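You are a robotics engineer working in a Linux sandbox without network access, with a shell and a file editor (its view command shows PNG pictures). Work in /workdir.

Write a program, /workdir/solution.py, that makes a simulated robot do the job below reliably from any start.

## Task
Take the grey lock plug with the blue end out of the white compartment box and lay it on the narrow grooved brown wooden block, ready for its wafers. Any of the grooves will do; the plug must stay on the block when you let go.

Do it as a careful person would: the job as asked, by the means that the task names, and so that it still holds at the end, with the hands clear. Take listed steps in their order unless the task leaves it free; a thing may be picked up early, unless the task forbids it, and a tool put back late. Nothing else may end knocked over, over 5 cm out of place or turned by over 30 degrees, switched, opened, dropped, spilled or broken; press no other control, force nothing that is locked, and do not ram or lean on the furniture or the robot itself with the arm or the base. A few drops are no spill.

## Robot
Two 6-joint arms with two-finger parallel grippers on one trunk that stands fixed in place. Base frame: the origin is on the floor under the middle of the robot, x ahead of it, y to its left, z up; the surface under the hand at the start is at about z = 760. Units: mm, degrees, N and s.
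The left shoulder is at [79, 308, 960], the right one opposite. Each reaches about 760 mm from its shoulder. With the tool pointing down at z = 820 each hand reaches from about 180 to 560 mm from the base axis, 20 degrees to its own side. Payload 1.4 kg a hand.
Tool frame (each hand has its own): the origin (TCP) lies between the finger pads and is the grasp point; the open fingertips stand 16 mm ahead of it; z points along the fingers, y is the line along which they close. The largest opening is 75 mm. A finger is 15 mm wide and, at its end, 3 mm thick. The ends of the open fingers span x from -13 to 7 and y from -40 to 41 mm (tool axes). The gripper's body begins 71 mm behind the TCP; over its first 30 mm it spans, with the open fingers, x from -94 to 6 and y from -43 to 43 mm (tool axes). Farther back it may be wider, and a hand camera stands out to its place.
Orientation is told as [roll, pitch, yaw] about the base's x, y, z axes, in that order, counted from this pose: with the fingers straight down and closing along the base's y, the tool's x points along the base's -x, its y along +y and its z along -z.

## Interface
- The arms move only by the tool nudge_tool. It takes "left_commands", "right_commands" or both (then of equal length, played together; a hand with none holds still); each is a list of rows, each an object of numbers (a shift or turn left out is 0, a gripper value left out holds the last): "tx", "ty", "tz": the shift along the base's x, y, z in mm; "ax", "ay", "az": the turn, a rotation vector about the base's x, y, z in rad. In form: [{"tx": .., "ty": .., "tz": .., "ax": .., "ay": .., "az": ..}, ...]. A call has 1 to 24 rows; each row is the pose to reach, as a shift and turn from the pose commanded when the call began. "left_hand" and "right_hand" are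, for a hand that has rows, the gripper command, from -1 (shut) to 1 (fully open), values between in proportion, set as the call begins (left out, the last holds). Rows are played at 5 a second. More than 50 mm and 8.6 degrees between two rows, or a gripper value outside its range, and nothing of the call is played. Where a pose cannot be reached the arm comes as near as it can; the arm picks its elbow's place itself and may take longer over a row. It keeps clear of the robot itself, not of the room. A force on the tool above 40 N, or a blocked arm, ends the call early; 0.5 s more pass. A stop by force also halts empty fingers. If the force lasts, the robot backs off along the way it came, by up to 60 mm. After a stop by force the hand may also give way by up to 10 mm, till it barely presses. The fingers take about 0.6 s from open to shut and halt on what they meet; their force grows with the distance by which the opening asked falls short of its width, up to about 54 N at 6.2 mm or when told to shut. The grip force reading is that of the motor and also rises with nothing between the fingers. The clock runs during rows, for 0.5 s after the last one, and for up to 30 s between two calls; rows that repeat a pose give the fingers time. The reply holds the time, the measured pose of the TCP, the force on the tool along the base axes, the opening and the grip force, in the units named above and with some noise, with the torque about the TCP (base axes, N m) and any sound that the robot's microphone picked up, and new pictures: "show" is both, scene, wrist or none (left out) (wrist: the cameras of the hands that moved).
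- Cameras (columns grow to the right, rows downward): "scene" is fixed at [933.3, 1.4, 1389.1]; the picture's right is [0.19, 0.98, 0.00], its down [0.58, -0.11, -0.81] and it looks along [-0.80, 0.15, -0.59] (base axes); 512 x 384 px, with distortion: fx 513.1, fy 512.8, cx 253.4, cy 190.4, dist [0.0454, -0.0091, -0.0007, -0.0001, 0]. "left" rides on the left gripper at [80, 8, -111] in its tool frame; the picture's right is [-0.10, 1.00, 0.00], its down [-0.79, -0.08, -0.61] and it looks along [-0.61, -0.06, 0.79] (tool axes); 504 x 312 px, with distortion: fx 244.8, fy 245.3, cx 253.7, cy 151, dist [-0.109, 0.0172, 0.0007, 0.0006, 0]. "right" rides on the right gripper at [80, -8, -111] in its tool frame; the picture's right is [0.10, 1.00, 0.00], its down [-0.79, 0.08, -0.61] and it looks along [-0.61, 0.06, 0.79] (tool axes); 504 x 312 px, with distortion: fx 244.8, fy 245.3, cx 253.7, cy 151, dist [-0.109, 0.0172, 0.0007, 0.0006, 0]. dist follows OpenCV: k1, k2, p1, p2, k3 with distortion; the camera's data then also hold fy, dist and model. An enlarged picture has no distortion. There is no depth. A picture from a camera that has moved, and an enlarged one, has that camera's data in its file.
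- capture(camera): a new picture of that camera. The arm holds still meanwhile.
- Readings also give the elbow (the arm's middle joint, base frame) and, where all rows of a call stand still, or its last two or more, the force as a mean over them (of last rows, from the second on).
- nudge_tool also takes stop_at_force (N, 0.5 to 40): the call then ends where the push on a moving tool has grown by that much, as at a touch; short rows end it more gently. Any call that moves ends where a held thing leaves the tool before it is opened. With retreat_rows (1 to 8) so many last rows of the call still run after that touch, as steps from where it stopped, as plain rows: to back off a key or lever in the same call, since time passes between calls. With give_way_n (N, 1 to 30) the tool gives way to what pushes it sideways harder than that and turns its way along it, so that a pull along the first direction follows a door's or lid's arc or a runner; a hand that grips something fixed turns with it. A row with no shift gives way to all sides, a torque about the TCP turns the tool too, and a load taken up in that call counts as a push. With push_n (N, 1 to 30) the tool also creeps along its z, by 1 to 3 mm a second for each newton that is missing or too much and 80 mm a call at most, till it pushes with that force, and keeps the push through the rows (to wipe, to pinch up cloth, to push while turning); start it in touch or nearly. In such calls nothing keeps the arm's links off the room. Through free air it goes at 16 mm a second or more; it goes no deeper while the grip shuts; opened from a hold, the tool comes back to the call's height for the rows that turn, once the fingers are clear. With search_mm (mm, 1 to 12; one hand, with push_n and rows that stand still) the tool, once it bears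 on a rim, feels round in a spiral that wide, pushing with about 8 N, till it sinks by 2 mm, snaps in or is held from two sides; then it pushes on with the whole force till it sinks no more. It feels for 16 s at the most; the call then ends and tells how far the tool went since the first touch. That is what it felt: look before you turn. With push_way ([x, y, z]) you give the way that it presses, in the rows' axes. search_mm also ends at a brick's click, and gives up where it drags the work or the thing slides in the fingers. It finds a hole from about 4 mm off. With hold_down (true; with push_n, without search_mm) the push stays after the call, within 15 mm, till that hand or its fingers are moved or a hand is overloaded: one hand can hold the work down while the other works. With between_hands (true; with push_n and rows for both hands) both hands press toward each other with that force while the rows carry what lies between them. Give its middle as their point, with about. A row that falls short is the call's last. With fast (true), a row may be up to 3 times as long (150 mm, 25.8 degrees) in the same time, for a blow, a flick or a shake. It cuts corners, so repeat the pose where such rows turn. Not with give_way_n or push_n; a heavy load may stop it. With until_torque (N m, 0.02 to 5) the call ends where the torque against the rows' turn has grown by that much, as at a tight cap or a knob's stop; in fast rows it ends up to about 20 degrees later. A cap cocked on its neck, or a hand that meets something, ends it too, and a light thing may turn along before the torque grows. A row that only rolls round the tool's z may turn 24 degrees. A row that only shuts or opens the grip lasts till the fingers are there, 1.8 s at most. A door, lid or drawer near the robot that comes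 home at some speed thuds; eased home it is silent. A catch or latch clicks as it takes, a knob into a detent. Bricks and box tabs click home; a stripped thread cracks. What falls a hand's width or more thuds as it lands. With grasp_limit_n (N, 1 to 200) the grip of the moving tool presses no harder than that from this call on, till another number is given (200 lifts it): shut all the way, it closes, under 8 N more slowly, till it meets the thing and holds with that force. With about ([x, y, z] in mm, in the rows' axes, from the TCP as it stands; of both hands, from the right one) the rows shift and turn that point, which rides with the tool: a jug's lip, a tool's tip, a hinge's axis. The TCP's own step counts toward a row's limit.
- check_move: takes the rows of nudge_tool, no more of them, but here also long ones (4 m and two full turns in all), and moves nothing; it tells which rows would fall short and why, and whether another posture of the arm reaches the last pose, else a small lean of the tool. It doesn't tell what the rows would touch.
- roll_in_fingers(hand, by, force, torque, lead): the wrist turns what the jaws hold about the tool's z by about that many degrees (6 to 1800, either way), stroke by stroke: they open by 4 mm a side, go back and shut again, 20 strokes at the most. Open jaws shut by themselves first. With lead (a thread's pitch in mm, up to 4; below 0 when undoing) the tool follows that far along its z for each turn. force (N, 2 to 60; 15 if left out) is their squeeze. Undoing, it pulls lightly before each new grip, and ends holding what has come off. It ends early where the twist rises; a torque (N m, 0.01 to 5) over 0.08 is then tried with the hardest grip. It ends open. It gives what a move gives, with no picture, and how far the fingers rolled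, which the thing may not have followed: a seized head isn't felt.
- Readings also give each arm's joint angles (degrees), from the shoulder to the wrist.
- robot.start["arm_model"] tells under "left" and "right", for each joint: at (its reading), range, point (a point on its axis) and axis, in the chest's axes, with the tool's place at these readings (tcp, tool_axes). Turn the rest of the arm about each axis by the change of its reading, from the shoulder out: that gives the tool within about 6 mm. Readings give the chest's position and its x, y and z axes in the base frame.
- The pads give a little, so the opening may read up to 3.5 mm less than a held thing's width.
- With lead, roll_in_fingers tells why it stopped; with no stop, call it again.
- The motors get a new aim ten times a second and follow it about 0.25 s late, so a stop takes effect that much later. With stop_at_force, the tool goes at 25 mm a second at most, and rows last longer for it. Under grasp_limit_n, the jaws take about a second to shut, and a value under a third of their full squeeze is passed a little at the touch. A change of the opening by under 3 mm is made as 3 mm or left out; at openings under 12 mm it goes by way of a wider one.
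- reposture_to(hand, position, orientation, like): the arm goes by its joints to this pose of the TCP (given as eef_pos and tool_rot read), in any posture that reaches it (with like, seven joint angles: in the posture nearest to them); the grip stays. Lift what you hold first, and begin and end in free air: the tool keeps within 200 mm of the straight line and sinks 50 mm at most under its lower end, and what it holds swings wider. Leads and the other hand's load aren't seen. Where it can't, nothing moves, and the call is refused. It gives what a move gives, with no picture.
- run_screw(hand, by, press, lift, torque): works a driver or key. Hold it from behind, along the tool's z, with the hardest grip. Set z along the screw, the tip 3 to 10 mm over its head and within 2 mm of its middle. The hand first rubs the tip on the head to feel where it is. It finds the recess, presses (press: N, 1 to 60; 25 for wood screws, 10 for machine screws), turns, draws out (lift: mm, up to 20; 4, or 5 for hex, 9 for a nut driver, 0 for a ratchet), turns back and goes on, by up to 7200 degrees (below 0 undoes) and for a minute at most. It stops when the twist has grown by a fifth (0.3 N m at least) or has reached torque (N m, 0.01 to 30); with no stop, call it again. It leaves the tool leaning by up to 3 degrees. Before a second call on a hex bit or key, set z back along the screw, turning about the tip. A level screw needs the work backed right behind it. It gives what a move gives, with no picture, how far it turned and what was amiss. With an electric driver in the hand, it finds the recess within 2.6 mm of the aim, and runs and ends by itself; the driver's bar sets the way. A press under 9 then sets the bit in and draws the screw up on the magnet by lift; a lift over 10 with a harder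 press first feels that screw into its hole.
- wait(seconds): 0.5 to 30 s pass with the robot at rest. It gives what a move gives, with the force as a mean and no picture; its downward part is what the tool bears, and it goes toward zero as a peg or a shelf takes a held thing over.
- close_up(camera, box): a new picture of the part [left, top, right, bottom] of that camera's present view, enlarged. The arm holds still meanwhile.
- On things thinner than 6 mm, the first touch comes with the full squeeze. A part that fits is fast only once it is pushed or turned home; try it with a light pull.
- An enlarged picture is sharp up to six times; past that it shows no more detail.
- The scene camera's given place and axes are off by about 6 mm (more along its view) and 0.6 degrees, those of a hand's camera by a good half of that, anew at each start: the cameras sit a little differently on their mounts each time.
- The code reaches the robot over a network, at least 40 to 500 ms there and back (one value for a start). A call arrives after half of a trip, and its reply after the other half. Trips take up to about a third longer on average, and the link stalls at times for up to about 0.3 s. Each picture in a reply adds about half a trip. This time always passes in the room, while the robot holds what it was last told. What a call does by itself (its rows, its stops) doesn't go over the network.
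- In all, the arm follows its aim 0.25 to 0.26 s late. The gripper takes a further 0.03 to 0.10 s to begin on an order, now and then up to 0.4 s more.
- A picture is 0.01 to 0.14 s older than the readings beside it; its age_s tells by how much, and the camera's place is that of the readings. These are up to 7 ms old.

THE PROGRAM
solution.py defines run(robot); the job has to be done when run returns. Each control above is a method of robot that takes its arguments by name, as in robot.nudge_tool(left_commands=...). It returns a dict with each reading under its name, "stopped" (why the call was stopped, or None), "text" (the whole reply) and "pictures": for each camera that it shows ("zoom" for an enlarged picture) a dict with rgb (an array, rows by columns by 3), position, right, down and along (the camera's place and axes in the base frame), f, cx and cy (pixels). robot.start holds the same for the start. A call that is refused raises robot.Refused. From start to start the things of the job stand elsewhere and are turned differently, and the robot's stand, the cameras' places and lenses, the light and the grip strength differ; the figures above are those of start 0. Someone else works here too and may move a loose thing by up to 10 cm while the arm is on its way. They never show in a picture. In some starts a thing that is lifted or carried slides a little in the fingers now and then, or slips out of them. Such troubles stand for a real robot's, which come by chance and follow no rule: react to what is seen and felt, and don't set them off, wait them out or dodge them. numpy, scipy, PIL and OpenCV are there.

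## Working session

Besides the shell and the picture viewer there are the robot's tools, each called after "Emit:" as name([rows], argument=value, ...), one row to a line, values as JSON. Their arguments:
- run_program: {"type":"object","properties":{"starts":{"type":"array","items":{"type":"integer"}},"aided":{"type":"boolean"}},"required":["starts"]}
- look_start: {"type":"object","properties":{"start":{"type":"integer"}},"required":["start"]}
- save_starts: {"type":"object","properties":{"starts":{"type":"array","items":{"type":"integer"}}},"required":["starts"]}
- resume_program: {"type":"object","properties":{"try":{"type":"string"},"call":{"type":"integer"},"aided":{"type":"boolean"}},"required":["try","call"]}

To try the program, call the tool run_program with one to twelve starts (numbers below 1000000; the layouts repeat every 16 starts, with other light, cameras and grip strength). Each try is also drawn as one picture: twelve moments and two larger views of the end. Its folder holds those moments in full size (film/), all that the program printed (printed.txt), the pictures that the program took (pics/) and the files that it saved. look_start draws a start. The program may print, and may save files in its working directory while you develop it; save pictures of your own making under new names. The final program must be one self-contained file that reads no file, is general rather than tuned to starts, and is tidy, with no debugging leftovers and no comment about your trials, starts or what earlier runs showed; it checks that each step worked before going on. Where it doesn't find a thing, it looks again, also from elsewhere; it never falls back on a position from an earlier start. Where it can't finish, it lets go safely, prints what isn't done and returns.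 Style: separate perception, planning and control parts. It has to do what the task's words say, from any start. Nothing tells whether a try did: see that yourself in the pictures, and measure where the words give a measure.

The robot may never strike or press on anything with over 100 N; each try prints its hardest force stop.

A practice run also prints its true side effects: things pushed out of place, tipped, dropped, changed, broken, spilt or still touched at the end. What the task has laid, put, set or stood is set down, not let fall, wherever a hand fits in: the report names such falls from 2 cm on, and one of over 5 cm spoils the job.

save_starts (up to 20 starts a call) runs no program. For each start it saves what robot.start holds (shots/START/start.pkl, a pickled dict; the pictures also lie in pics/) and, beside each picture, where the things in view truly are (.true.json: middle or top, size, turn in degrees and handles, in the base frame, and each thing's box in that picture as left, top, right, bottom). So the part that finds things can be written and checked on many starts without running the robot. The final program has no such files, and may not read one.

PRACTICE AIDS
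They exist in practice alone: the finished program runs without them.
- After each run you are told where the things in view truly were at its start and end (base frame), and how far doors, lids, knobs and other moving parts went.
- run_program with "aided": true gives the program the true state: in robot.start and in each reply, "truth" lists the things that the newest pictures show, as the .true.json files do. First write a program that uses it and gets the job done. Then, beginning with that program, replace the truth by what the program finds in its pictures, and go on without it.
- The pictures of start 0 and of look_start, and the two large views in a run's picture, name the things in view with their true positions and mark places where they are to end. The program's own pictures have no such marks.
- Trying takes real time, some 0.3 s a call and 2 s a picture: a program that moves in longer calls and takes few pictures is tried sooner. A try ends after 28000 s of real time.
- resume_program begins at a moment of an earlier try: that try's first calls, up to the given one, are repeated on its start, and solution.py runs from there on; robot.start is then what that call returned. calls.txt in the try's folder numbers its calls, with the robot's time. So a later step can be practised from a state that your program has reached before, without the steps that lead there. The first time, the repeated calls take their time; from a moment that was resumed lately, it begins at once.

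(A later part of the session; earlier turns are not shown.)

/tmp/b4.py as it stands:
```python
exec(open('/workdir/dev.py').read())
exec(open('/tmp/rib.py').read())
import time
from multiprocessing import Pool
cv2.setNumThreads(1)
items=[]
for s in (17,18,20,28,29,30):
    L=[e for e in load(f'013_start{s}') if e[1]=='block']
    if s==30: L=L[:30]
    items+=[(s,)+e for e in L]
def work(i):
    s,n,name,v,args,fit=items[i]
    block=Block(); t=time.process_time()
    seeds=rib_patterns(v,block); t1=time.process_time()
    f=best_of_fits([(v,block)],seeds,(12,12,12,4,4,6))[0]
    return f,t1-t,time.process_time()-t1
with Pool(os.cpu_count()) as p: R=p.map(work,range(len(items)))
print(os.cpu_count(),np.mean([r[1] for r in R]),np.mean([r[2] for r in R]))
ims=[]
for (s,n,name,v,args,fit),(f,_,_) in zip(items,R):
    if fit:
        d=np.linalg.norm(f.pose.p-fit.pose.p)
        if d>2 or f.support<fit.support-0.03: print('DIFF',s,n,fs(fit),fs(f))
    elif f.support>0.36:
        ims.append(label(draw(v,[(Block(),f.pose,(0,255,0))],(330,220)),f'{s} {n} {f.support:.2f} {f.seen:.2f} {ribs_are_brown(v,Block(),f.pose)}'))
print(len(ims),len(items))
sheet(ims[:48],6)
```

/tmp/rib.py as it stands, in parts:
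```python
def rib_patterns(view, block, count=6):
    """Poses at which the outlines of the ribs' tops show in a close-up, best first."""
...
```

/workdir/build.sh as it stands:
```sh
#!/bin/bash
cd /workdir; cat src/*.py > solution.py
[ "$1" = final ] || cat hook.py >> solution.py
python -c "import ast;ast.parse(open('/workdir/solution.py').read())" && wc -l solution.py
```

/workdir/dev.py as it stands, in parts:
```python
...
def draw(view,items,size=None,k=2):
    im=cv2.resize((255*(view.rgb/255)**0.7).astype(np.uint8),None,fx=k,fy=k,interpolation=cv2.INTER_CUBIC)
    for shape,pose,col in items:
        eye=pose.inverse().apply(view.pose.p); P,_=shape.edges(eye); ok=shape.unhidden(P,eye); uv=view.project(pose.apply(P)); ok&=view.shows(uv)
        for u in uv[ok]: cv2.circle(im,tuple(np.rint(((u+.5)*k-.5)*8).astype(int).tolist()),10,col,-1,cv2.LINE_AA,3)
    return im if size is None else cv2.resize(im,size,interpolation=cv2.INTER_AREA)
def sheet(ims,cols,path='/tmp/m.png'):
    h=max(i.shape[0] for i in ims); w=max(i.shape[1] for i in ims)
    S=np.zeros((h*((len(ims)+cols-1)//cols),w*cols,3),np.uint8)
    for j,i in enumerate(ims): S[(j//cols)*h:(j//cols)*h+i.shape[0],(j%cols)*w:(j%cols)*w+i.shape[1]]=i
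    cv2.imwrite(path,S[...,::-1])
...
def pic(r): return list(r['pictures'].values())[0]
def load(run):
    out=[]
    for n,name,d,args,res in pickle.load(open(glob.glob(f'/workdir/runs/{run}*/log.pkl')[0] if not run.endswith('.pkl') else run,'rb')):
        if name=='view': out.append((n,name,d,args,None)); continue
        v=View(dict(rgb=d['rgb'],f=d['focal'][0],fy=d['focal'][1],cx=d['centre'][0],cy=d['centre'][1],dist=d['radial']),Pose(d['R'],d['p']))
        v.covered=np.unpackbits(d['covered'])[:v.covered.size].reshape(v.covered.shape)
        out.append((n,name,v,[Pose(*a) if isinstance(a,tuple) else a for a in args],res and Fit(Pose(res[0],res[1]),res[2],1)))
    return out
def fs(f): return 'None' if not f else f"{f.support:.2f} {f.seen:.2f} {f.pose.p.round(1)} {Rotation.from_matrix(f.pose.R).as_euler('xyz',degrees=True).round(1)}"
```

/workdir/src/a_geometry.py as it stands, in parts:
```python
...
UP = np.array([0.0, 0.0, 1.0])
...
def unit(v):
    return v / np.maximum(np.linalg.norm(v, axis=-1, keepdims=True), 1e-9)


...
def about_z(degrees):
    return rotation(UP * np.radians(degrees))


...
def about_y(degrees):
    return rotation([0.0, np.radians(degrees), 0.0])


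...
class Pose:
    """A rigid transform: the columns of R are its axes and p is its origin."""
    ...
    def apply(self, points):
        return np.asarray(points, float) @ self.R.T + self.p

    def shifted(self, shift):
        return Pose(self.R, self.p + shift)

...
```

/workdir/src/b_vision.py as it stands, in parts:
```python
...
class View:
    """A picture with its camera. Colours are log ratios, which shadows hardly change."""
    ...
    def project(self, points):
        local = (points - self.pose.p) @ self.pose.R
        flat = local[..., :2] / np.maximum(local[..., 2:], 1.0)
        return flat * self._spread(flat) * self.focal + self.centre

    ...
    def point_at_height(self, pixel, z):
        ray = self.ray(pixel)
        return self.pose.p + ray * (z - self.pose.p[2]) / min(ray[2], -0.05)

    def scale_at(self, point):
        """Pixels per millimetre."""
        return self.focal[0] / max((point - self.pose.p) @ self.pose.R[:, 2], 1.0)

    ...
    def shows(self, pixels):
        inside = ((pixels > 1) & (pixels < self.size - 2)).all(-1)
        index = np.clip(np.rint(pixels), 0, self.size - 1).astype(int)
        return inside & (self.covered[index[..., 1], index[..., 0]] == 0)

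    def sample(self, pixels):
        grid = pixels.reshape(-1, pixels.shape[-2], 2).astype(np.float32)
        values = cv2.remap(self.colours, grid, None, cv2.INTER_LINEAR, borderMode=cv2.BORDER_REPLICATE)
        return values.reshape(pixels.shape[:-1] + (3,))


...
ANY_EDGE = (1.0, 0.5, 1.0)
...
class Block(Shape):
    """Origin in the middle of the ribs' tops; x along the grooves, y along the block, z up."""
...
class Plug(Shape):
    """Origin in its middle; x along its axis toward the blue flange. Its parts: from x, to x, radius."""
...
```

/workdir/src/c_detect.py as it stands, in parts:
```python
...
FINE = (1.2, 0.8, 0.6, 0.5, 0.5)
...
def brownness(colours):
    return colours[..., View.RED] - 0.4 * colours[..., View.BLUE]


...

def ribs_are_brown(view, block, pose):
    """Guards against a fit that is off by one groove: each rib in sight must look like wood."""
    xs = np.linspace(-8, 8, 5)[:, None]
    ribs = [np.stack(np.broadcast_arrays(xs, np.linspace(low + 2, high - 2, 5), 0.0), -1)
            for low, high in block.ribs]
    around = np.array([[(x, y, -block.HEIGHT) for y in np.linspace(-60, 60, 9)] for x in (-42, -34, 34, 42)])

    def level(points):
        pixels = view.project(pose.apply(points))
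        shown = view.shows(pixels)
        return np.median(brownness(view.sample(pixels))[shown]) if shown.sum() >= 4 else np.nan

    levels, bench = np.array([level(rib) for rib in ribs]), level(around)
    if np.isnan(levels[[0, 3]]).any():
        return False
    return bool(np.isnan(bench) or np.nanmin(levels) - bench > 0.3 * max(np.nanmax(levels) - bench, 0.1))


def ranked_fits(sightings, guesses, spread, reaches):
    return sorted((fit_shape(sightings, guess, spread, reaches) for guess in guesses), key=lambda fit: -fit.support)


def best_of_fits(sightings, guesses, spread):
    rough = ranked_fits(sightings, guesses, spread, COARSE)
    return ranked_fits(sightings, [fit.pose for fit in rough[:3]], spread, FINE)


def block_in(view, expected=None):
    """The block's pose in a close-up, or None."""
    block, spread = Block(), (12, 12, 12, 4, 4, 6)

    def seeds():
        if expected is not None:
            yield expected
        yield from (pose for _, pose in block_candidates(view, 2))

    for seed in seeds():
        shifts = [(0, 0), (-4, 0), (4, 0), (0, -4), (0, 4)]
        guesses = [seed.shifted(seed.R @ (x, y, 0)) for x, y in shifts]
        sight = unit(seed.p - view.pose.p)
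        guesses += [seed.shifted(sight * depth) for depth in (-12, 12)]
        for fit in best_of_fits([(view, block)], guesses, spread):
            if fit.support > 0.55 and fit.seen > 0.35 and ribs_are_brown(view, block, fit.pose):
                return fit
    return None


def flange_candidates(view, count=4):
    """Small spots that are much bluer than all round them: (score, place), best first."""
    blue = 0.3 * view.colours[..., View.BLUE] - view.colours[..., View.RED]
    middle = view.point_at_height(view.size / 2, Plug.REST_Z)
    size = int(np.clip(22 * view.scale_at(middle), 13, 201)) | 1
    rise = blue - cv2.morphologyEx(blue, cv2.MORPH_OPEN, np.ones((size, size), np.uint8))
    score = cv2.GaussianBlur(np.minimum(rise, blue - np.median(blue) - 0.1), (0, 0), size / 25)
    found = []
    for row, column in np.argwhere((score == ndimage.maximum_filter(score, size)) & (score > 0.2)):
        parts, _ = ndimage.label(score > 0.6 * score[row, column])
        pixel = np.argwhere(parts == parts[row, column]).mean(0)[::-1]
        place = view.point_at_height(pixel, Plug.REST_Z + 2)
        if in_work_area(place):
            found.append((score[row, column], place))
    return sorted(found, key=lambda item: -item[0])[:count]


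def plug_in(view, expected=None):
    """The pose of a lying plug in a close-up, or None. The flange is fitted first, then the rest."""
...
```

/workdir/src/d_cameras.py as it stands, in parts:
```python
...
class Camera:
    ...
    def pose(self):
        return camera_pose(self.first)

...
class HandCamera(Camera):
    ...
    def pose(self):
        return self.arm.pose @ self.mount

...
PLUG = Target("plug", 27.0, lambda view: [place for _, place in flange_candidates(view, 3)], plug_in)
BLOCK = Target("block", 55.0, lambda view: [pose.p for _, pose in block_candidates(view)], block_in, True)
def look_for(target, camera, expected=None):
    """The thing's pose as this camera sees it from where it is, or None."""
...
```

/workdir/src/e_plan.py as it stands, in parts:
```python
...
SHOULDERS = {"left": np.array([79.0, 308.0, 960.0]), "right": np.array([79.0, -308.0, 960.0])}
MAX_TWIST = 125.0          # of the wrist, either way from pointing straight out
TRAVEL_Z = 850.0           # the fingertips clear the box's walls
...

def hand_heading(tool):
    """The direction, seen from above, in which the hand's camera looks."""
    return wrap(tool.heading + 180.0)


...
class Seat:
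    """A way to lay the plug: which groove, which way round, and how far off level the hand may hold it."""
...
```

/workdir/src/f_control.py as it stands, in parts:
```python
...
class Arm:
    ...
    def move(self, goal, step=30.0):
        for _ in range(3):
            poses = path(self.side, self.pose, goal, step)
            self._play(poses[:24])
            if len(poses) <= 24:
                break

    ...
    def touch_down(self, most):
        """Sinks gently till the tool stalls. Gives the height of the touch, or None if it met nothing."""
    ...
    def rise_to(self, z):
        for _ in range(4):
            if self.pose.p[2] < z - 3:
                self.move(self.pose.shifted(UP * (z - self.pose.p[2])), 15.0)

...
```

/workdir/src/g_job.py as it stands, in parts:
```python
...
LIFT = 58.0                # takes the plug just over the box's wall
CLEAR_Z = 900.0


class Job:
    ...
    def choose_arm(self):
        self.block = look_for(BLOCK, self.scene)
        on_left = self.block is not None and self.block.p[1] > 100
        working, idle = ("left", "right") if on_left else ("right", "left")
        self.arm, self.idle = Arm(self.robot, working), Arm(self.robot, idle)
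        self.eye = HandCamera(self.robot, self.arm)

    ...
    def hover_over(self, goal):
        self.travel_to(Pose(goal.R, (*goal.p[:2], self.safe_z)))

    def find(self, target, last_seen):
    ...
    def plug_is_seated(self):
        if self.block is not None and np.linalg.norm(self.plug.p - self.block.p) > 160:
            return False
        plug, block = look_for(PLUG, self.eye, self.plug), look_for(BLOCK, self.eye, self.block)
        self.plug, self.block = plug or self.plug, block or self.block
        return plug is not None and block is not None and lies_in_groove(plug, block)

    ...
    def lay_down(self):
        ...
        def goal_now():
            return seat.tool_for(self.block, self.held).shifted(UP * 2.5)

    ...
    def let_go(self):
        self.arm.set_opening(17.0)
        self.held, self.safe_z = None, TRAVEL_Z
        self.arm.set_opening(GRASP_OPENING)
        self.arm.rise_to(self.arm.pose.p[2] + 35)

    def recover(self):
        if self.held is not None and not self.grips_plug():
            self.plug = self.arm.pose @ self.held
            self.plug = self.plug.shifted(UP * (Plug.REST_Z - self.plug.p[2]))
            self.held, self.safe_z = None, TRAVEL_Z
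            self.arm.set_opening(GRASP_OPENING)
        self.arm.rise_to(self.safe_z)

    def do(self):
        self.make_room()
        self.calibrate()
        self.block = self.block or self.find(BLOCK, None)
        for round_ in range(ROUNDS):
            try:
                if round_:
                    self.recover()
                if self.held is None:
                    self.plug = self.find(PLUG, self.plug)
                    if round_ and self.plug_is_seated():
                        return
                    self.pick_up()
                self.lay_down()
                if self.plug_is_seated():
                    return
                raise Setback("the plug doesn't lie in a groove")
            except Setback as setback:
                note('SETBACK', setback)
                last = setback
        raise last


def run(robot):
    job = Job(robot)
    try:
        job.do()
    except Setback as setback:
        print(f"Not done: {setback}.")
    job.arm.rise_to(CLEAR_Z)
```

View /tmp/m.png

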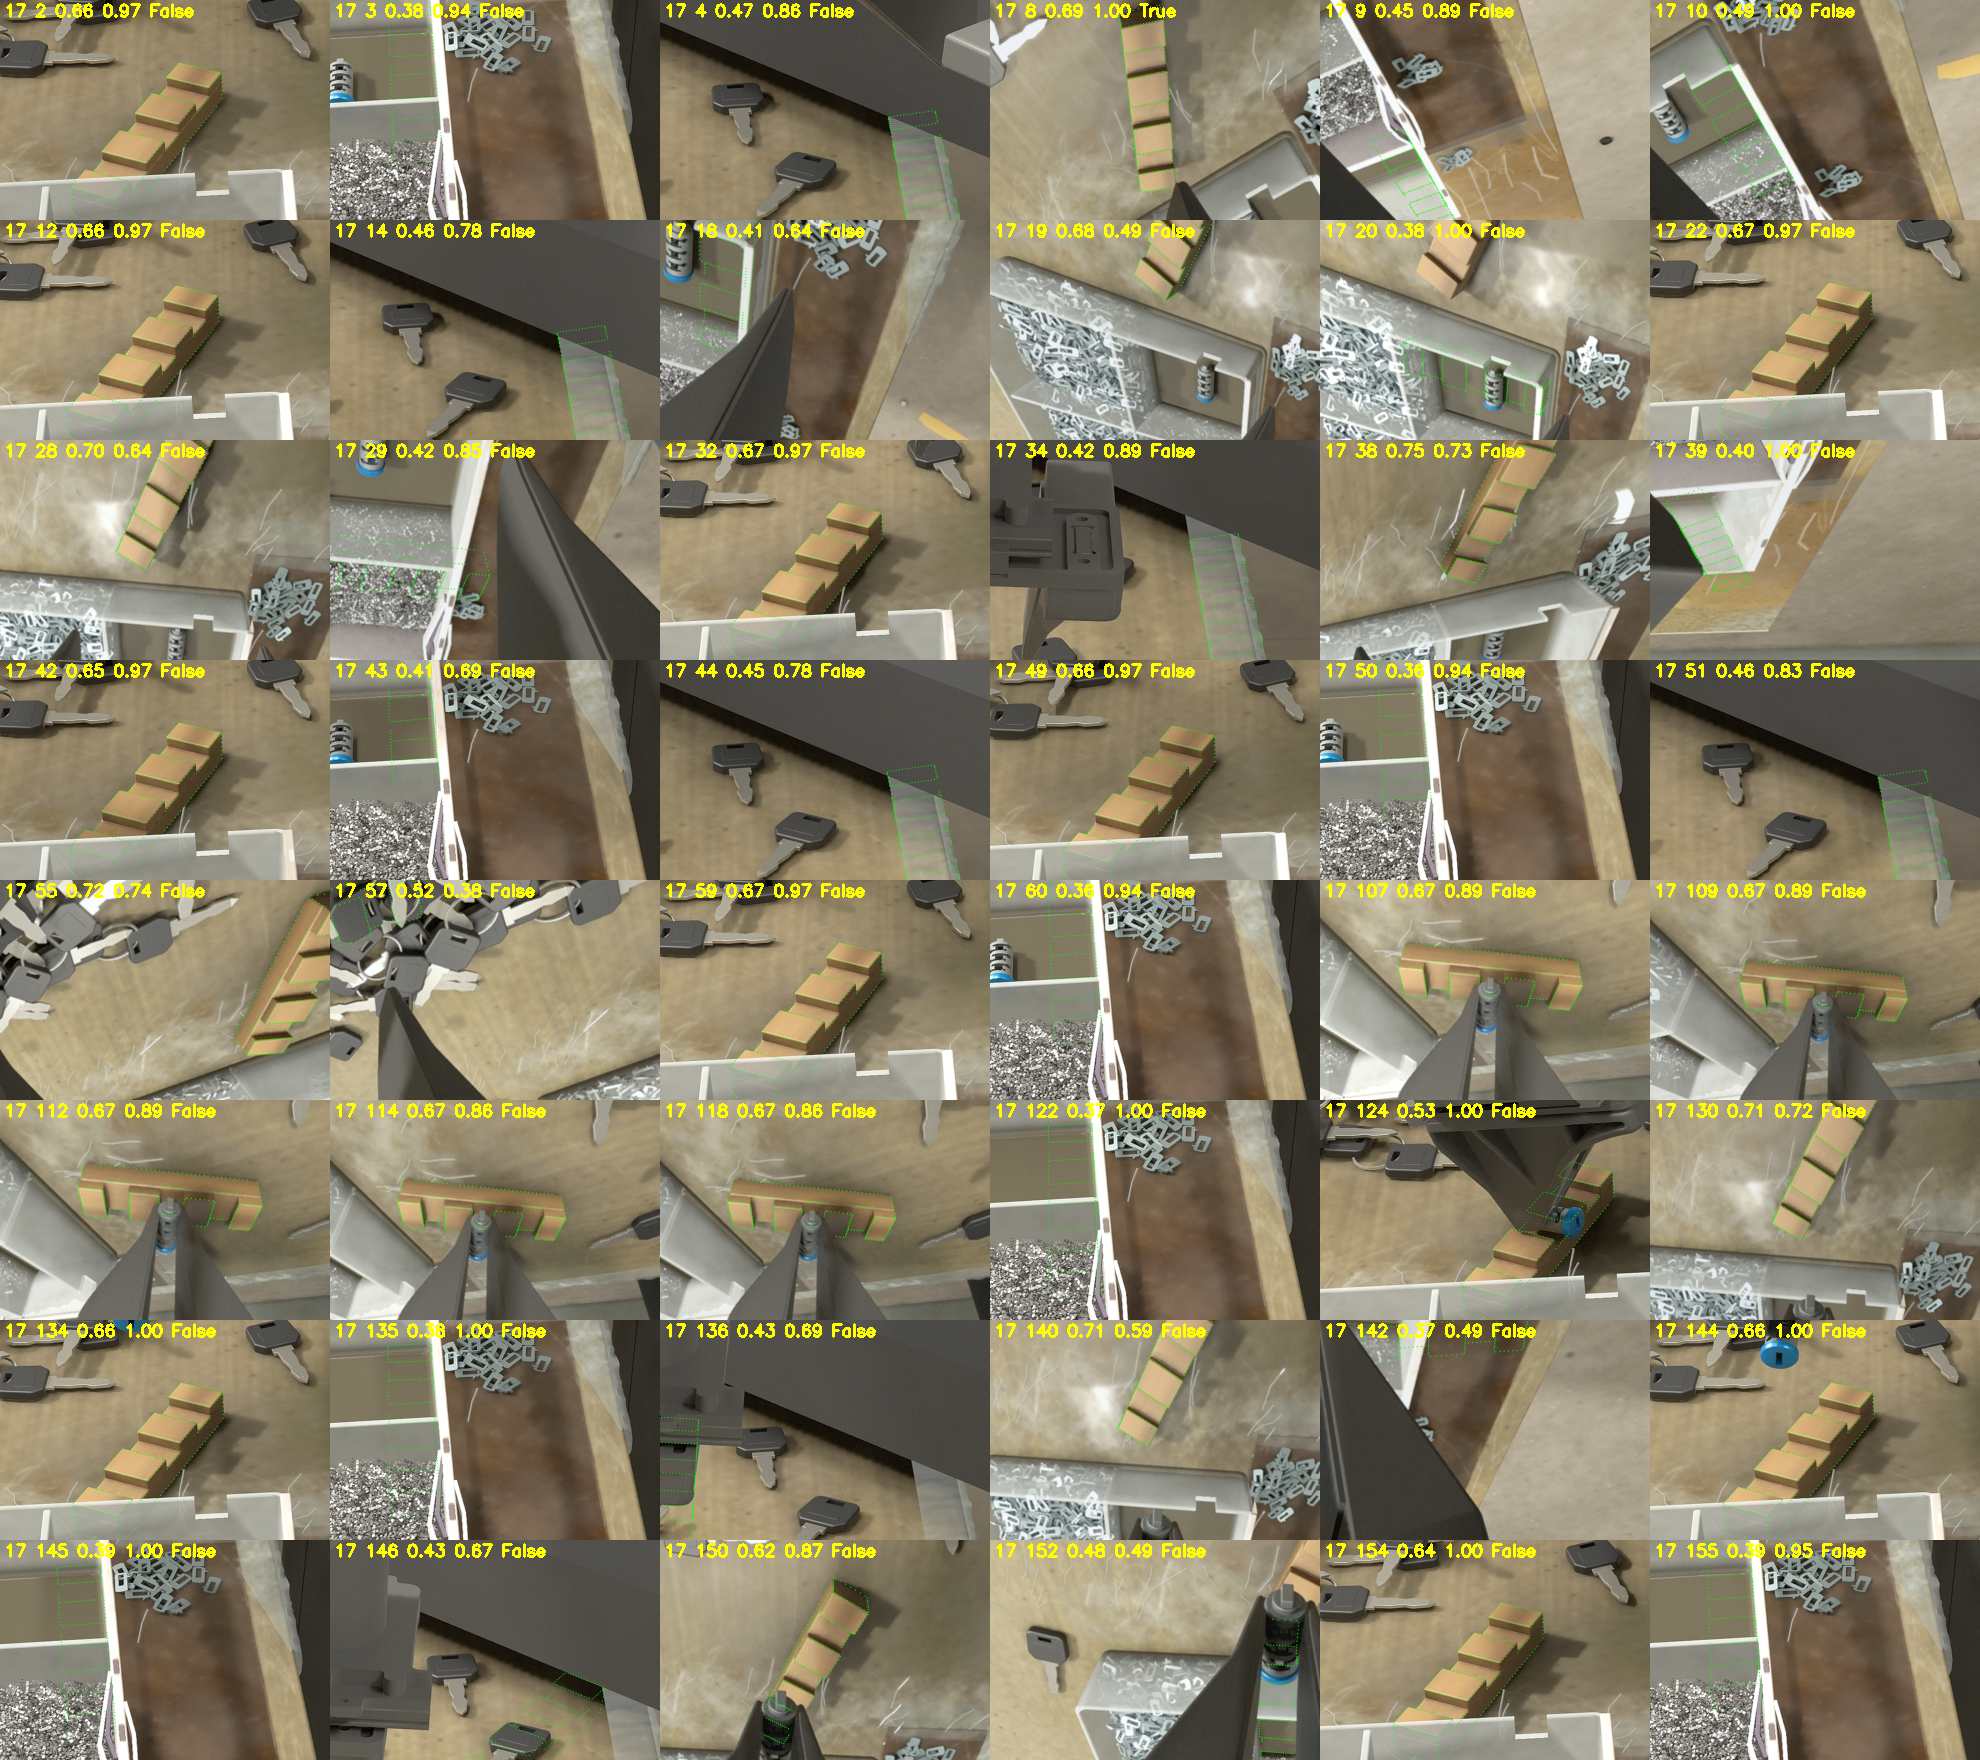

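```bash
cd /workdir; cat >> /tmp/b4.py <<'E'
def wood(view,pose):
    block=Block()
    ribs=np.array([[(x,y,0.0) for x in np.linspace(-8,8,5) for y in np.linspace(low+2,high-2,5)] for low,high in block.ribs])
    around = np.array([[(x, y, -block.HEIGHT) for y in np.linspace(-60, 60, 9)] for x in (-42, -34, 34, 42)])
    def level(points):
        pixels = view.project(pose.apply(points)); shown = view.shows(pixels)
        return np.median(brownness(view.sample(pixels))[shown]) if shown.sum() >= 4 else np.nan
    return level(ribs),level(around)
T=np.array([(s,n,f.support,f.seen,*wood(v,f.pose)) for (s,n,name,v,args,fit),(f,_,_) in zip(items,R)])
np.set_printoptions(suppress=True,linewidth=200)
g=T[T[:,2]>0.58]; print('good',len(g),np.nanmin(g[:,4]),np.nanmin(g[:,4]-g[:,5]),np.nanpercentile(g[:,4]-g[:,5],[5,50]))
m=T[(T[:,2]<=0.58)&((T[:,4]-T[:,5]>0.08)|(T[:,2]>0.48))]; print(m.round(2))
e=[e for e in items if e[0]==17 and e[1]==109][0]; v=e[3]
im=draw(v,[(Block(),R[items.index(e)][0].pose,(0,255,0))]); c=cv2.resize(v.covered,im.shape[1::-1],interpolation=0); cs,_=cv2.findContours(c,cv2.RETR_LIST,cv2.CHAIN_APPROX_NONE); cv2.drawContours(im,cs,-1,(255,0,0),1)
sheet([im],1)
E
OMP_NUM_THREADS=1 python /tmp/b4.py
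```

```text
2 0.3081095089790575 0.04176590269633527
104 191
good 102 0.3041878044605255 0.19291017949581146 [0.20655071 0.27241156]
[[ 17.    10.     0.49   1.     0.13   0.29]
 [ 17.    40.     0.3    1.     0.1   -0.01]
 [ 17.    43.     0.41   0.69   0.23   0.06]
 [ 17.    57.     0.52   0.38   0.04   0.04]
 [ 17.   124.     0.53   1.     0.51   0.25]
 [ 17.   142.     0.37   0.49   0.43   0.35]
 [ 17.   152.     0.48   0.49   0.07   0.18]
 [ 17.   162.     0.43   0.86   0.44   0.1 ]
 [ 17.   172.     0.38   0.49   0.47   0.35]
 [ 17.   181.     0.32   0.97   0.45   0.11]
 [ 17.   182.     0.33   1.     0.42   0.04]
 [ 28.     9.     0.28   1.     0.23   0.01]
 [ 28.    10.     0.32   1.     0.04  -0.12]
 [ 28.    19.     0.34   0.58   0.26   0.14]
 [ 30.    43.     0.33   0.85   0.1   -0.05]
 [ 30.    48.     0.33   0.87   0.1   -0.06]]
```

View /tmp/m.png

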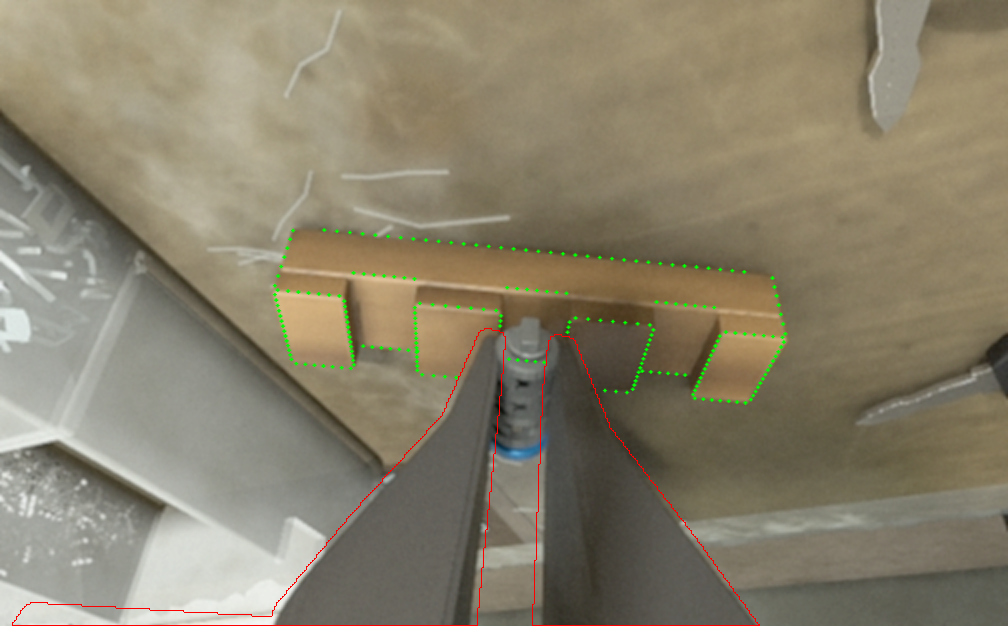

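```bash
cd /workdir; python - <<'E'
import re
s=open('src/c_detect.py').read()
a=s.index('def ribs_are_brown'); b=s.index('def ranked_fits')
s=s[:a]+'''def rib_patterns(view, count=6):
    """Poses at which the outlines of the ribs' tops show in a close-up, best first."""
    template = np.zeros((111, 31), np.float32)
    for low, high in np.rint(Block().ribs + 55).astype(int):
        template[[low, high], 5:26] += 1
        template[low:high + 1, [4, 26]] -= 1
    template = cv2.GaussianBlur(template, (0, 0), 1.2)
    half = 110
    steps = np.arange(-half, half, 1.0)
    found = []
    for height in Block.REST_Z + np.array([-12.0, 0.0, 12.0]):
        middle = view.point_at_height(view.size / 2, height)
        pixels = view.project(middle + np.stack(np.broadcast_arrays(steps, steps[:, None], 0.0), -1))
        dy, dx = np.gradient(cv2.GaussianBlur(view.sample(pixels), (0, 0), 0.7) * ANY_EDGE, axis=(0, 1))
        # The edges' directions as doubled angles, so that light-dark and dark-light count alike.
        slant = ((dx + 1j * dy) ** 2).sum(-1)
        slant *= ndimage.binary_erosion(view.shows(pixels)) / (np.abs(slant) + 0.03 ** 2)
        for heading in range(0, 180, 4):
            R = about_z(heading)
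            lined_up = -(slant * np.exp(-2j * np.radians(heading))).real.astype(np.float32)
            turned = cv2.warpAffine(lined_up, cv2.getRotationMatrix2D((half, half), heading, 1.0), lined_up.shape)
            score = cv2.filter2D(turned, -1, template, borderType=cv2.BORDER_CONSTANT)
            for _ in range(2):
                row, column = np.unravel_index(score.argmax(), score.shape)
                found.append((score[row, column], Pose(R, middle + R @ (steps[column], steps[row], 0.0))))
                score[max(row - 8, 0):row + 9] = score.min()
    poses = []
    for _, pose in sorted(found, key=lambda item: -item[0]):
        if len(poses) < count and all(np.linalg.norm(pose.p - other.p) > 6 for other in poses):
            poses.append(pose)
    return poses


def looks_like_wood(view, pose):
    """Whether the ribs of a block at this pose are browner than the bench round it."""
    ribs = [(x, y, 0.0) for low, high in Block().ribs
            for x in np.linspace(-8, 8, 5) for y in np.linspace(low + 2, high - 2, 5)]
    bench = [(x, y, -Block.HEIGHT) for x in (-42, -34, 34, 42) for y in np.linspace(-60, 60, 9)]
    levels = []
    for points in (ribs, bench):
        pixels = view.project(pose.apply(points))
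        if view.shows(pixels).sum() < 4:
            return False
        levels.append(np.median(brownness(view.sample(pixels[None]))[0, view.shows(pixels)]))
    return bool(levels[0] - levels[1] > 0.08)


'''+s[b:]
a=s.index('def block_in'); b=s.index('def flange_candidates')
s=s[:a]+'''def block_in(view, expected=None):
    """The block's pose in a close-up, or None."""
    guesses = rib_patterns(view) + ([] if expected is None else [expected])
    fit = best_of_fits([(view, Block())], guesses, (12, 12, 12, 4, 4, 6))[0]
    return fit if fit.support > 0.5 and fit.seen > 0.4 and looks_like_wood(view, fit.pose) else None


'''+s[b:]
open('src/c_detect.py','w').write(s)
E
cat > /tmp/p2.py <<'E'
exec(open('/workdir/dev.py').read())
L=[e for e in load('013_start30') if e[1]=='plug' and e[0] in(10,11,12)]
ims=[]
for n,name,view,args,_ in L:
    spread, pivot = (10, 10, 10, 0.1, 3, 10), np.array([np.mean(Plug.FLANGE[:2]), 0.0, 0.0])
    c=flange_candidates(view,2); print(n,[(round(float(a),2),p.round()) for a,p in c])
    if not c or c[0][0]<0.5: continue
    score,place=c[0]
    sight = unit(place - view.pose.p)
    axes = [about_z(heading) @ about_y(-2) for heading in range(0, 360, 30)]
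    guesses = [Pose(R, place - R @ (pivot + 3 * UP)) for R in axes]
    flanges = ranked_fits([(view, Plug(flange_only=True))], guesses, (4, 4, 4, 0.1, 1, 10), (4, 2.5, 1.5, 1))
    for f in flanges[:5]: print('  ',fs(f))
    guesses = [fit.pose @ Pose(R, pivot - R @ pivot) for fit in flanges[:3] for R in map(about_z, range(-15, 16, 6))]
    fit = ranked_fits([(view, Plug())], guesses, spread, (1.2, 0.8, 0.6))[0]; print(fs(fit))
    ims.append(draw(view,[(Plug(),fit.pose,(0,255,0)),(Plug(True),flanges[0].pose,(255,0,0))]))
    guesses = [fit.pose.shifted(sight * depth / view.scale_at(place) ** 0.5) for depth in (-16, -8, 0, 8, 16)]
    fit = ranked_fits([(view, Plug())], guesses, spread, FINE)[0]; print(fs(fit))
sheet(ims,2)
E
python /tmp/p2.py; grep "true lock" runs/013_start30/log.txt | head -2
```

```text
10 [(2.13, array([478., -25., 771.]))]
   0.39 1.00 [484.5 -13.1 767.6] [   0.    -2.1 -120.5]
   0.38 1.00 [470.2 -37.6 767.6] [ 0.  -1.9 59.6]
   0.28 1.00 [466.7 -34.4 765.6] [-0.6 -1.8 47.4]
   0.26 1.00 [490.7 -17.5 766.8] [  -0.3   -2.1 -141.2]
   0.23 1.00 [477.6 -38.5 768. ] [-0. -2. 90.]
0.35 1.00 [466.1 -34.  766.5] [-0.5 -0.8 46.6]
0.35 1.00 [465.3 -33.5 765.4] [-0.5 -0.8 46.6]
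11 [(0.45, array([436., 122., 771.])), (0.4, array([413., 137., 771.]))]
12 [(0.48, array([387., 193., 771.])), (0.44, array([343., 293., 771.]))]
[1]     true lock plug [450.0, -23.0, 770.0] -135.0 3
[2]     true lock plug [450.0, -23.0, 770.0] -135.0 3
```

View /tmp/m.png

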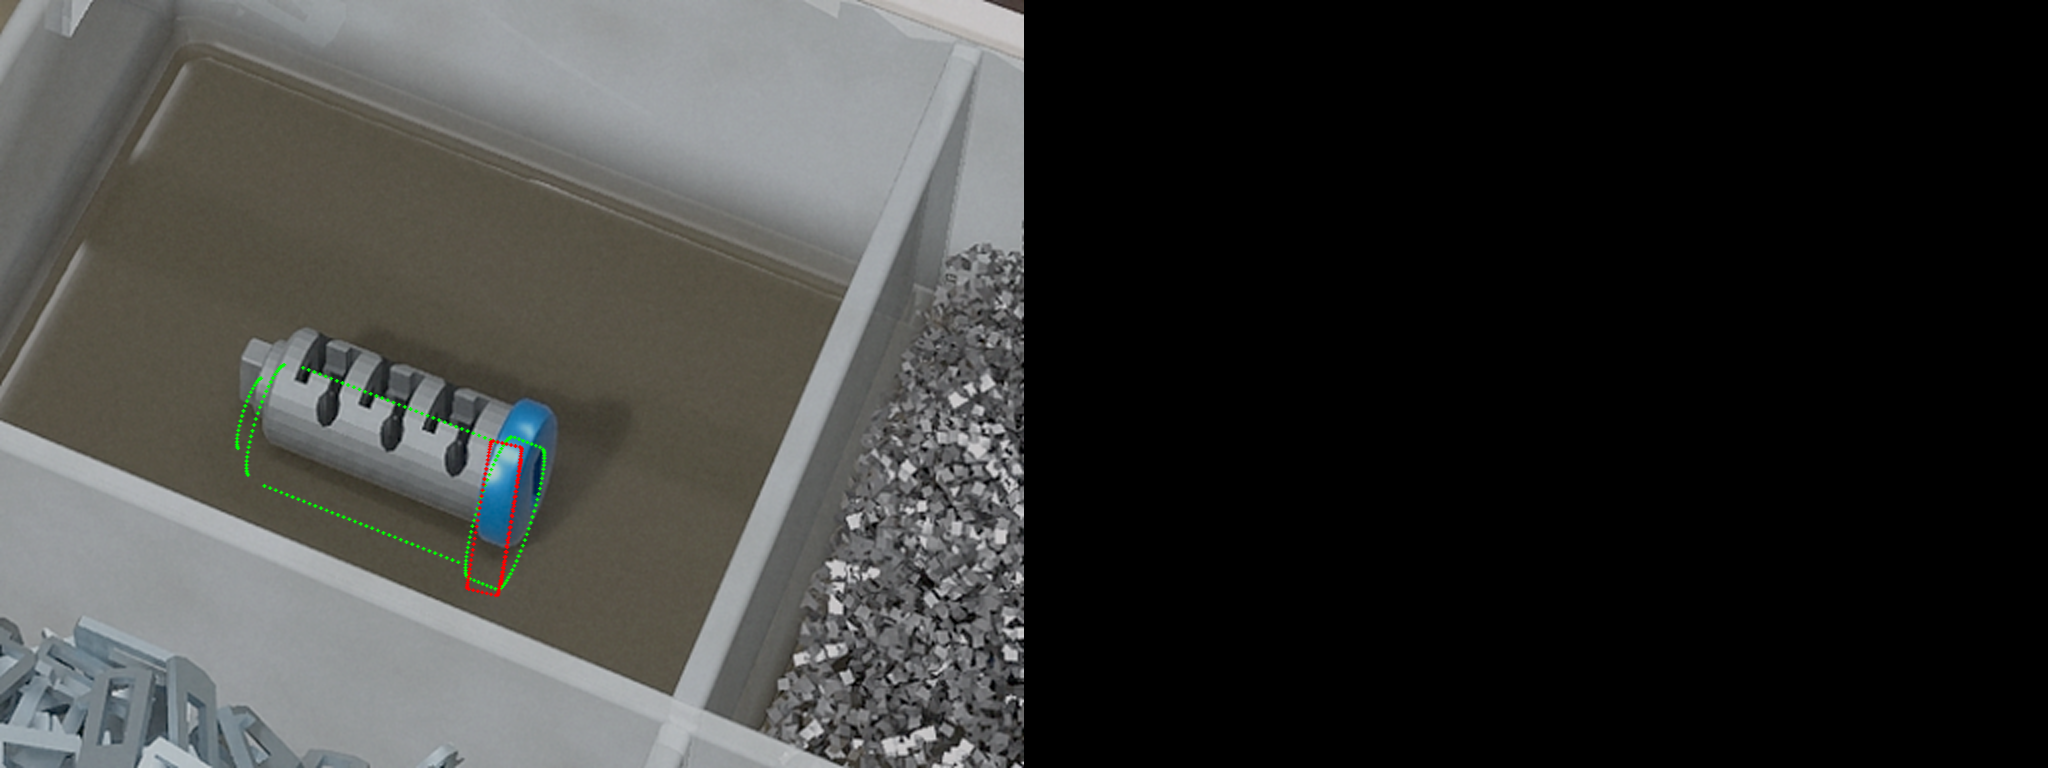

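```bash
cd /workdir; cat /tmp/p.py; ls runs
```

```text
exec(open('/workdir/dev.py').read())
import time
V=[]
for s in range(16,24):
    log=dict(pickle.load(open(f'runs/006_start{s}/log.pkl','rb')))
    for n in ('sp','p880','p840'): V.append((f'{s}{n}',View(pic(log[n])),None))
V+=[(f'r{n}',v,a[0]) for n,k,v,a,f in load('010') if k=='plug' and n<24]
R=[]
for n,v,e in V:
    t=time.time(); f=plug_in(v,e); print(n,fs(f),round(time.time()-t,1)); R.append((n,v,f))
pickle.dump([(n,f and (f.pose.R,f.pose.p)) for n,v,f in R],open('/tmp/pf.pkl','wb'))
sheet([label(draw(v,[(Plug(),f.pose,(255,0,0))] if f else [])[:,250:760],n) for n,v,f in R if n in('r13','r15','r20','r23','18p840','21p840','19sp','22p880')],4)
002_start0
003_start0
004_start0
005_start0
006_start16
006_start17
006_start18
006_start19
006_start20
006_start21
006_start22
006_start23
007_start16
008_start0
009_start14
010_start16
011_start16
012_start16
013_start17
013_start18
013_start20
013_start28
013_start29
013_start30
```

```bash
cd /workdir; python - <<'E'
s=open('src/c_detect.py').read()
s=s.replace("score > 0.6 * score[row, column]","score > min(0.6 * score[row, column], 0.45)")
s=s.replace('''        guesses = [fit.pose.shifted(sight * depth / view.scale_at(place) ** 0.5) for depth in (-16, -8, 0, 8, 16)]
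''','''        guesses = [fit.pose.shifted(sight * depth / view.scale_at(place) ** 0.5) for depth in (-16, -8, 0, 8, 16)]
        guesses += [fit.pose.shifted(unit(np.cross(sight, fit.pose.R[:, 0])) * aside) for aside in (-4, -2, 2, 4)]
''')
open('src/c_detect.py','w').write(s)
E
cat > /tmp/p3.py <<'E'
exec(open('/workdir/dev.py').read())
import time
from multiprocessing import Pool
cv2.setNumThreads(1)
V=[]
for s in range(16,24):
    log=dict(pickle.load(open(f'runs/006_start{s}/log.pkl','rb')))
    for n in ('sp','p880','p840'): V.append((f'{s}{n}',View(pic(log[n])),None,None))
for r in sys.argv[1:]:
  for d in sorted(glob.glob(f'runs/{r}*')):
    V+=[(f'{d[5:]}:{n}',v,a[0] if a else None,f) for n,k,v,a,f in load(d[5:]) if k=='plug']
def work(i):
    t=time.process_time(); return plug_in(V[i][1],V[i][2]),time.process_time()-t
with Pool(2) as p: R=p.map(work,range(len(V)))
print(np.mean([r[1] for r in R]),len(R))
print(np.sort([round(f.support,2) for f,_ in R if f]))
for (n,v,e,f0),(f,_) in zip(V,R):
    if not f or (f0 and (np.linalg.norm(f.pose.p-f0.pose.p)>1.5 or f.support<f0.support-.03)) or (':' in n and not f0): print(n,fs(f0),'->',fs(f))
E
OMP_NUM_THREADS=1 python /tmp/p3.py 013
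```

```text
0.1538351724927536 69
[0.52 0.54 0.58 0.59 0.59 0.59 0.61 0.61 0.61 0.62 0.63 0.63 0.64 0.65
 0.66 0.67 0.68 0.68 0.68 0.68 0.68 0.68 0.69 0.69 0.69 0.69 0.69 0.69
 0.69 0.7  0.7  0.7  0.7  0.7  0.71 0.71 0.71 0.71 0.71 0.71 0.71 0.72
 0.72 0.72 0.72 0.72 0.72 0.72 0.72 0.72 0.72 0.73 0.73 0.73 0.73 0.74
 0.74 0.74 0.74 0.76 0.78]
013_start17:67 None -> None
013_start17:68 None -> None
013_start17:69 None -> None
013_start29:50 0.57 1.00 [303.9  22.8 777.9] [ 0.  -2.2 -1.3] -> 0.72 1.00 [303.1  22.3 779.5] [-1.  -0.4  1.4]
013_start30:6 None -> None
013_start30:7 None -> None
013_start30:8 None -> None
013_start30:10 None -> 0.71 1.00 [457.  -28.  759.4] [-0.5 -1.9 45.8]
013_start30:11 None -> None
013_start30:12 None -> None
```

```bash
cd /workdir; sed -n '/^\[100\]/,/^\[129\]/p' runs/013_start17/log.txt | grep -v "None" | awk '/true grooved/{k=$5$6$7$8; if(k==p)next; p=k} /true lock/{k2=$5$6$7$8; if(k2==p2)next; p2=k2} {print}' | cut -c1-170; grep "true grooved" runs/013_start17/log.txt | awk '{k=$5$6$7$8; if(k!=p)print; p=k}'
```

```text
[100]     true lock plug [379.0, -36.0, 814.0] -71.0 5
[100]     true grooved block [380.0, -40.0, 769.0] 110.0 0
[100] block fit 0.76 1.00 [377.4, -43.2, 776.4] [2.7, -5.9, 108.5]
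[100] lay miss [-0.1, 0.5, -29.3]
[101]   mv r n=6 d=[-0.4, -0.3, -29.3]  -> [381.3, -48.3, 795.3] [2.0, -23.2, 107.6] F[-4.8, -1.4, 2.0] o=11.2 g=55.0   
[102]   mv r n=6 d=[-0.8, -1.5, 0.3]  -> [381.7, -48.4, 797.8] [1.7, -23.3, 107.7] F[0.6, -0.4, 1.4] o=11.2 g=55.2   
[103]   mv r n=6 d=[-1.2, -1.4, -2.2]  -> [379.9, -50.6, 795.3] [3.1, -23.0, 107.6] F[-0.3, 0.3, 1.9] o=11.2 g=55.4   
[104]   mv r n=6 d=[0.6, 0.8, 0.3]  -> [381.5, -49.0, 795.6] [2.8, -23.1, 107.7] F[-0.5, 0.3, 1.5] o=11.2 g=55.0   
[105]   mv r n=6 d=[-1.0, -0.8, -0.0]  -> [380.6, -50.0, 796.4] [3.0, -23.1, 107.7] F[2.6, 1.4, 0.5] o=11.2 g=55.1   
[106]     true lock plug [378.0, -38.0, 785.0] -70.0 5
[106]     true grooved block [378.0, -42.0, 769.0] 109.0 0
[106] held_plug_in fit 0.66 0.45 [376.8, -44.1, 784.6] [2.7, -5.3, 109.0]
[106] held [-2.8, 0.1, 13.6] [-179.9, -17.8, 179.6]
[109]     true lock plug [378.0, -39.0, 785.0] -70.0 5
[120]     true lock plug [377.0, -39.0, 785.0] -70.0 5
[122]     true lock plug [377.0, -39.0, 784.0] -70.0 5
[125]   chk every row is in reach
[126]   mv r n=4 d=[0.0, 0.0, 42.6]  -> [375.6, -54.2, 825.6] [4.7, -22.6, 107.0] F[-0.3, 0.4, -3.1] o=11.2 g=55.0   
[127]   mv r n=2 d=[0.0, 0.0, 12.5]  -> [375.0, -55.0, 836.7] [4.8, -22.6, 106.9] F[-0.8, 0.0, -2.3] o=11.2 g=55.0   
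[128]   mv r n=16 d=[13.6, 21.7, 53.3]  -> [389.8, -31.1, 899.8] [-0.7, -6.2, 42.1] F[-4.7, -4.3, -1.1] o=11.2 g=54.6   
[129]     true lock plug [394.0, -23.0, 888.0] -138.0 9
[1]     true grooved block [380.0, -40.0, 769.0] 110.0 0
[106]     true grooved block [378.0, -42.0, 769.0] 109.0 0
[129]     true grooved block [377.0, -42.0, 769.0] 109.0 0
[211]     true grooved block [373.0, -45.0, 769.0] 108.0 0
[234]     true grooved block [372.0, -46.0, 769.0] 108.0 0
[256]     true grooved block [371.0, -47.0, 769.0] 108.0 0
```

```bash
cd /workdir; python - <<'E'
s=open('src/g_job.py').read()
s=s.replace('''        self.block = look_for(BLOCK, self.scene)
        on_left = self.block is not None and self.block.p[1] > 100
        working, idle = ("left", "right") if on_left else ("right", "left")
''','''        self.plug, self.block = look_for(PLUG, self.scene), look_for(BLOCK, self.scene)
        working, idle = arms_for([thing.p for thing in (self.plug, self.block) if thing is not None])
''')
s=s.replace("shifted(UP * 2.5)","shifted(UP * RIB_CLEARANCE)")
s=s.replace("CLEAR_Z = 900.0\n","RIB_CLEARANCE = 3.3        # keeps the fingertips from dragging the block\nCLEAR_Z = 900.0\n")
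s=s.replace('''                if self.held is None:
                    self.plug = self.find(PLUG, self.plug)
                    if round_ and self.plug_is_seated():
''','''                if self.held is None:
                    if round_ or self.plug is None:
                        self.plug = self.find(PLUG, self.plug)
                    if round_ and self.plug_is_seated():
''')
a=s.index('def run(robot)')
s=s[:a].rstrip()+'''

    def withdraw(self):
        """Leaves the hand empty and clear; a plug that it still holds goes back where it came from."""
        self.recover()
        if self.held is not None:
            self.hover_over(self.taken_at)
            self.arm.move(self.taken_at.shifted(UP * 6), 8.0)
            self.arm.touch_down(15.0)
            self.let_go()
        self.arm.rise_to(CLEAR_Z)


def run(robot):
    job = Job(robot)
    for step, trouble in ((job.do, "The plug has not been laid on the block"), (job.withdraw, "The hand is not clear")):
        try:
            step()
        except (Setback, robot.Refused) as setback:
            print(f"{trouble}: {setback}.")


'''
open('src/g_job.py','w').write(s)
s=open('src/e_plan.py').read()
s=s.replace('''def hand_heading(tool):''','''def arms_for(places):
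    """The working arm and the idle one: the right works unless that is a stretch and the left is nearer."""
    right, left = (max([np.linalg.norm((place - SHOULDERS[side])[:2]) for place in places], default=0.0)
                   for side in ("right", "left"))
    return ("right", "left") if right < max(left, EASY_REACH) else ("left", "right")


def hand_heading(tool):''')
s=s.replace("MAX_TWIST =","EASY_REACH = 550.0         # from the shoulder, with the fingers down\nMAX_TWIST =",1)
open('src/e_plan.py','w').write(s)
E
./build.sh; cat > summ.sh <<'E'
#!/bin/bash
for d in /workdir/runs/$1_start*; do echo "== $(basename $d) calls $(tail -1 $d/log.txt | cut -d']' -f1)"; grep -E "SETBACK|touch error|lay miss|seat |Error|SHORT|None" $d/log.txt | sed 's/Seat(groove=//;s/flipped=//;s/pitch=//;s/roll=//' | cut -c1-130 | tr '\n' '|' | cut -c1-${2:-700}; echo; done
E
```

```text
1156 solution.py
```

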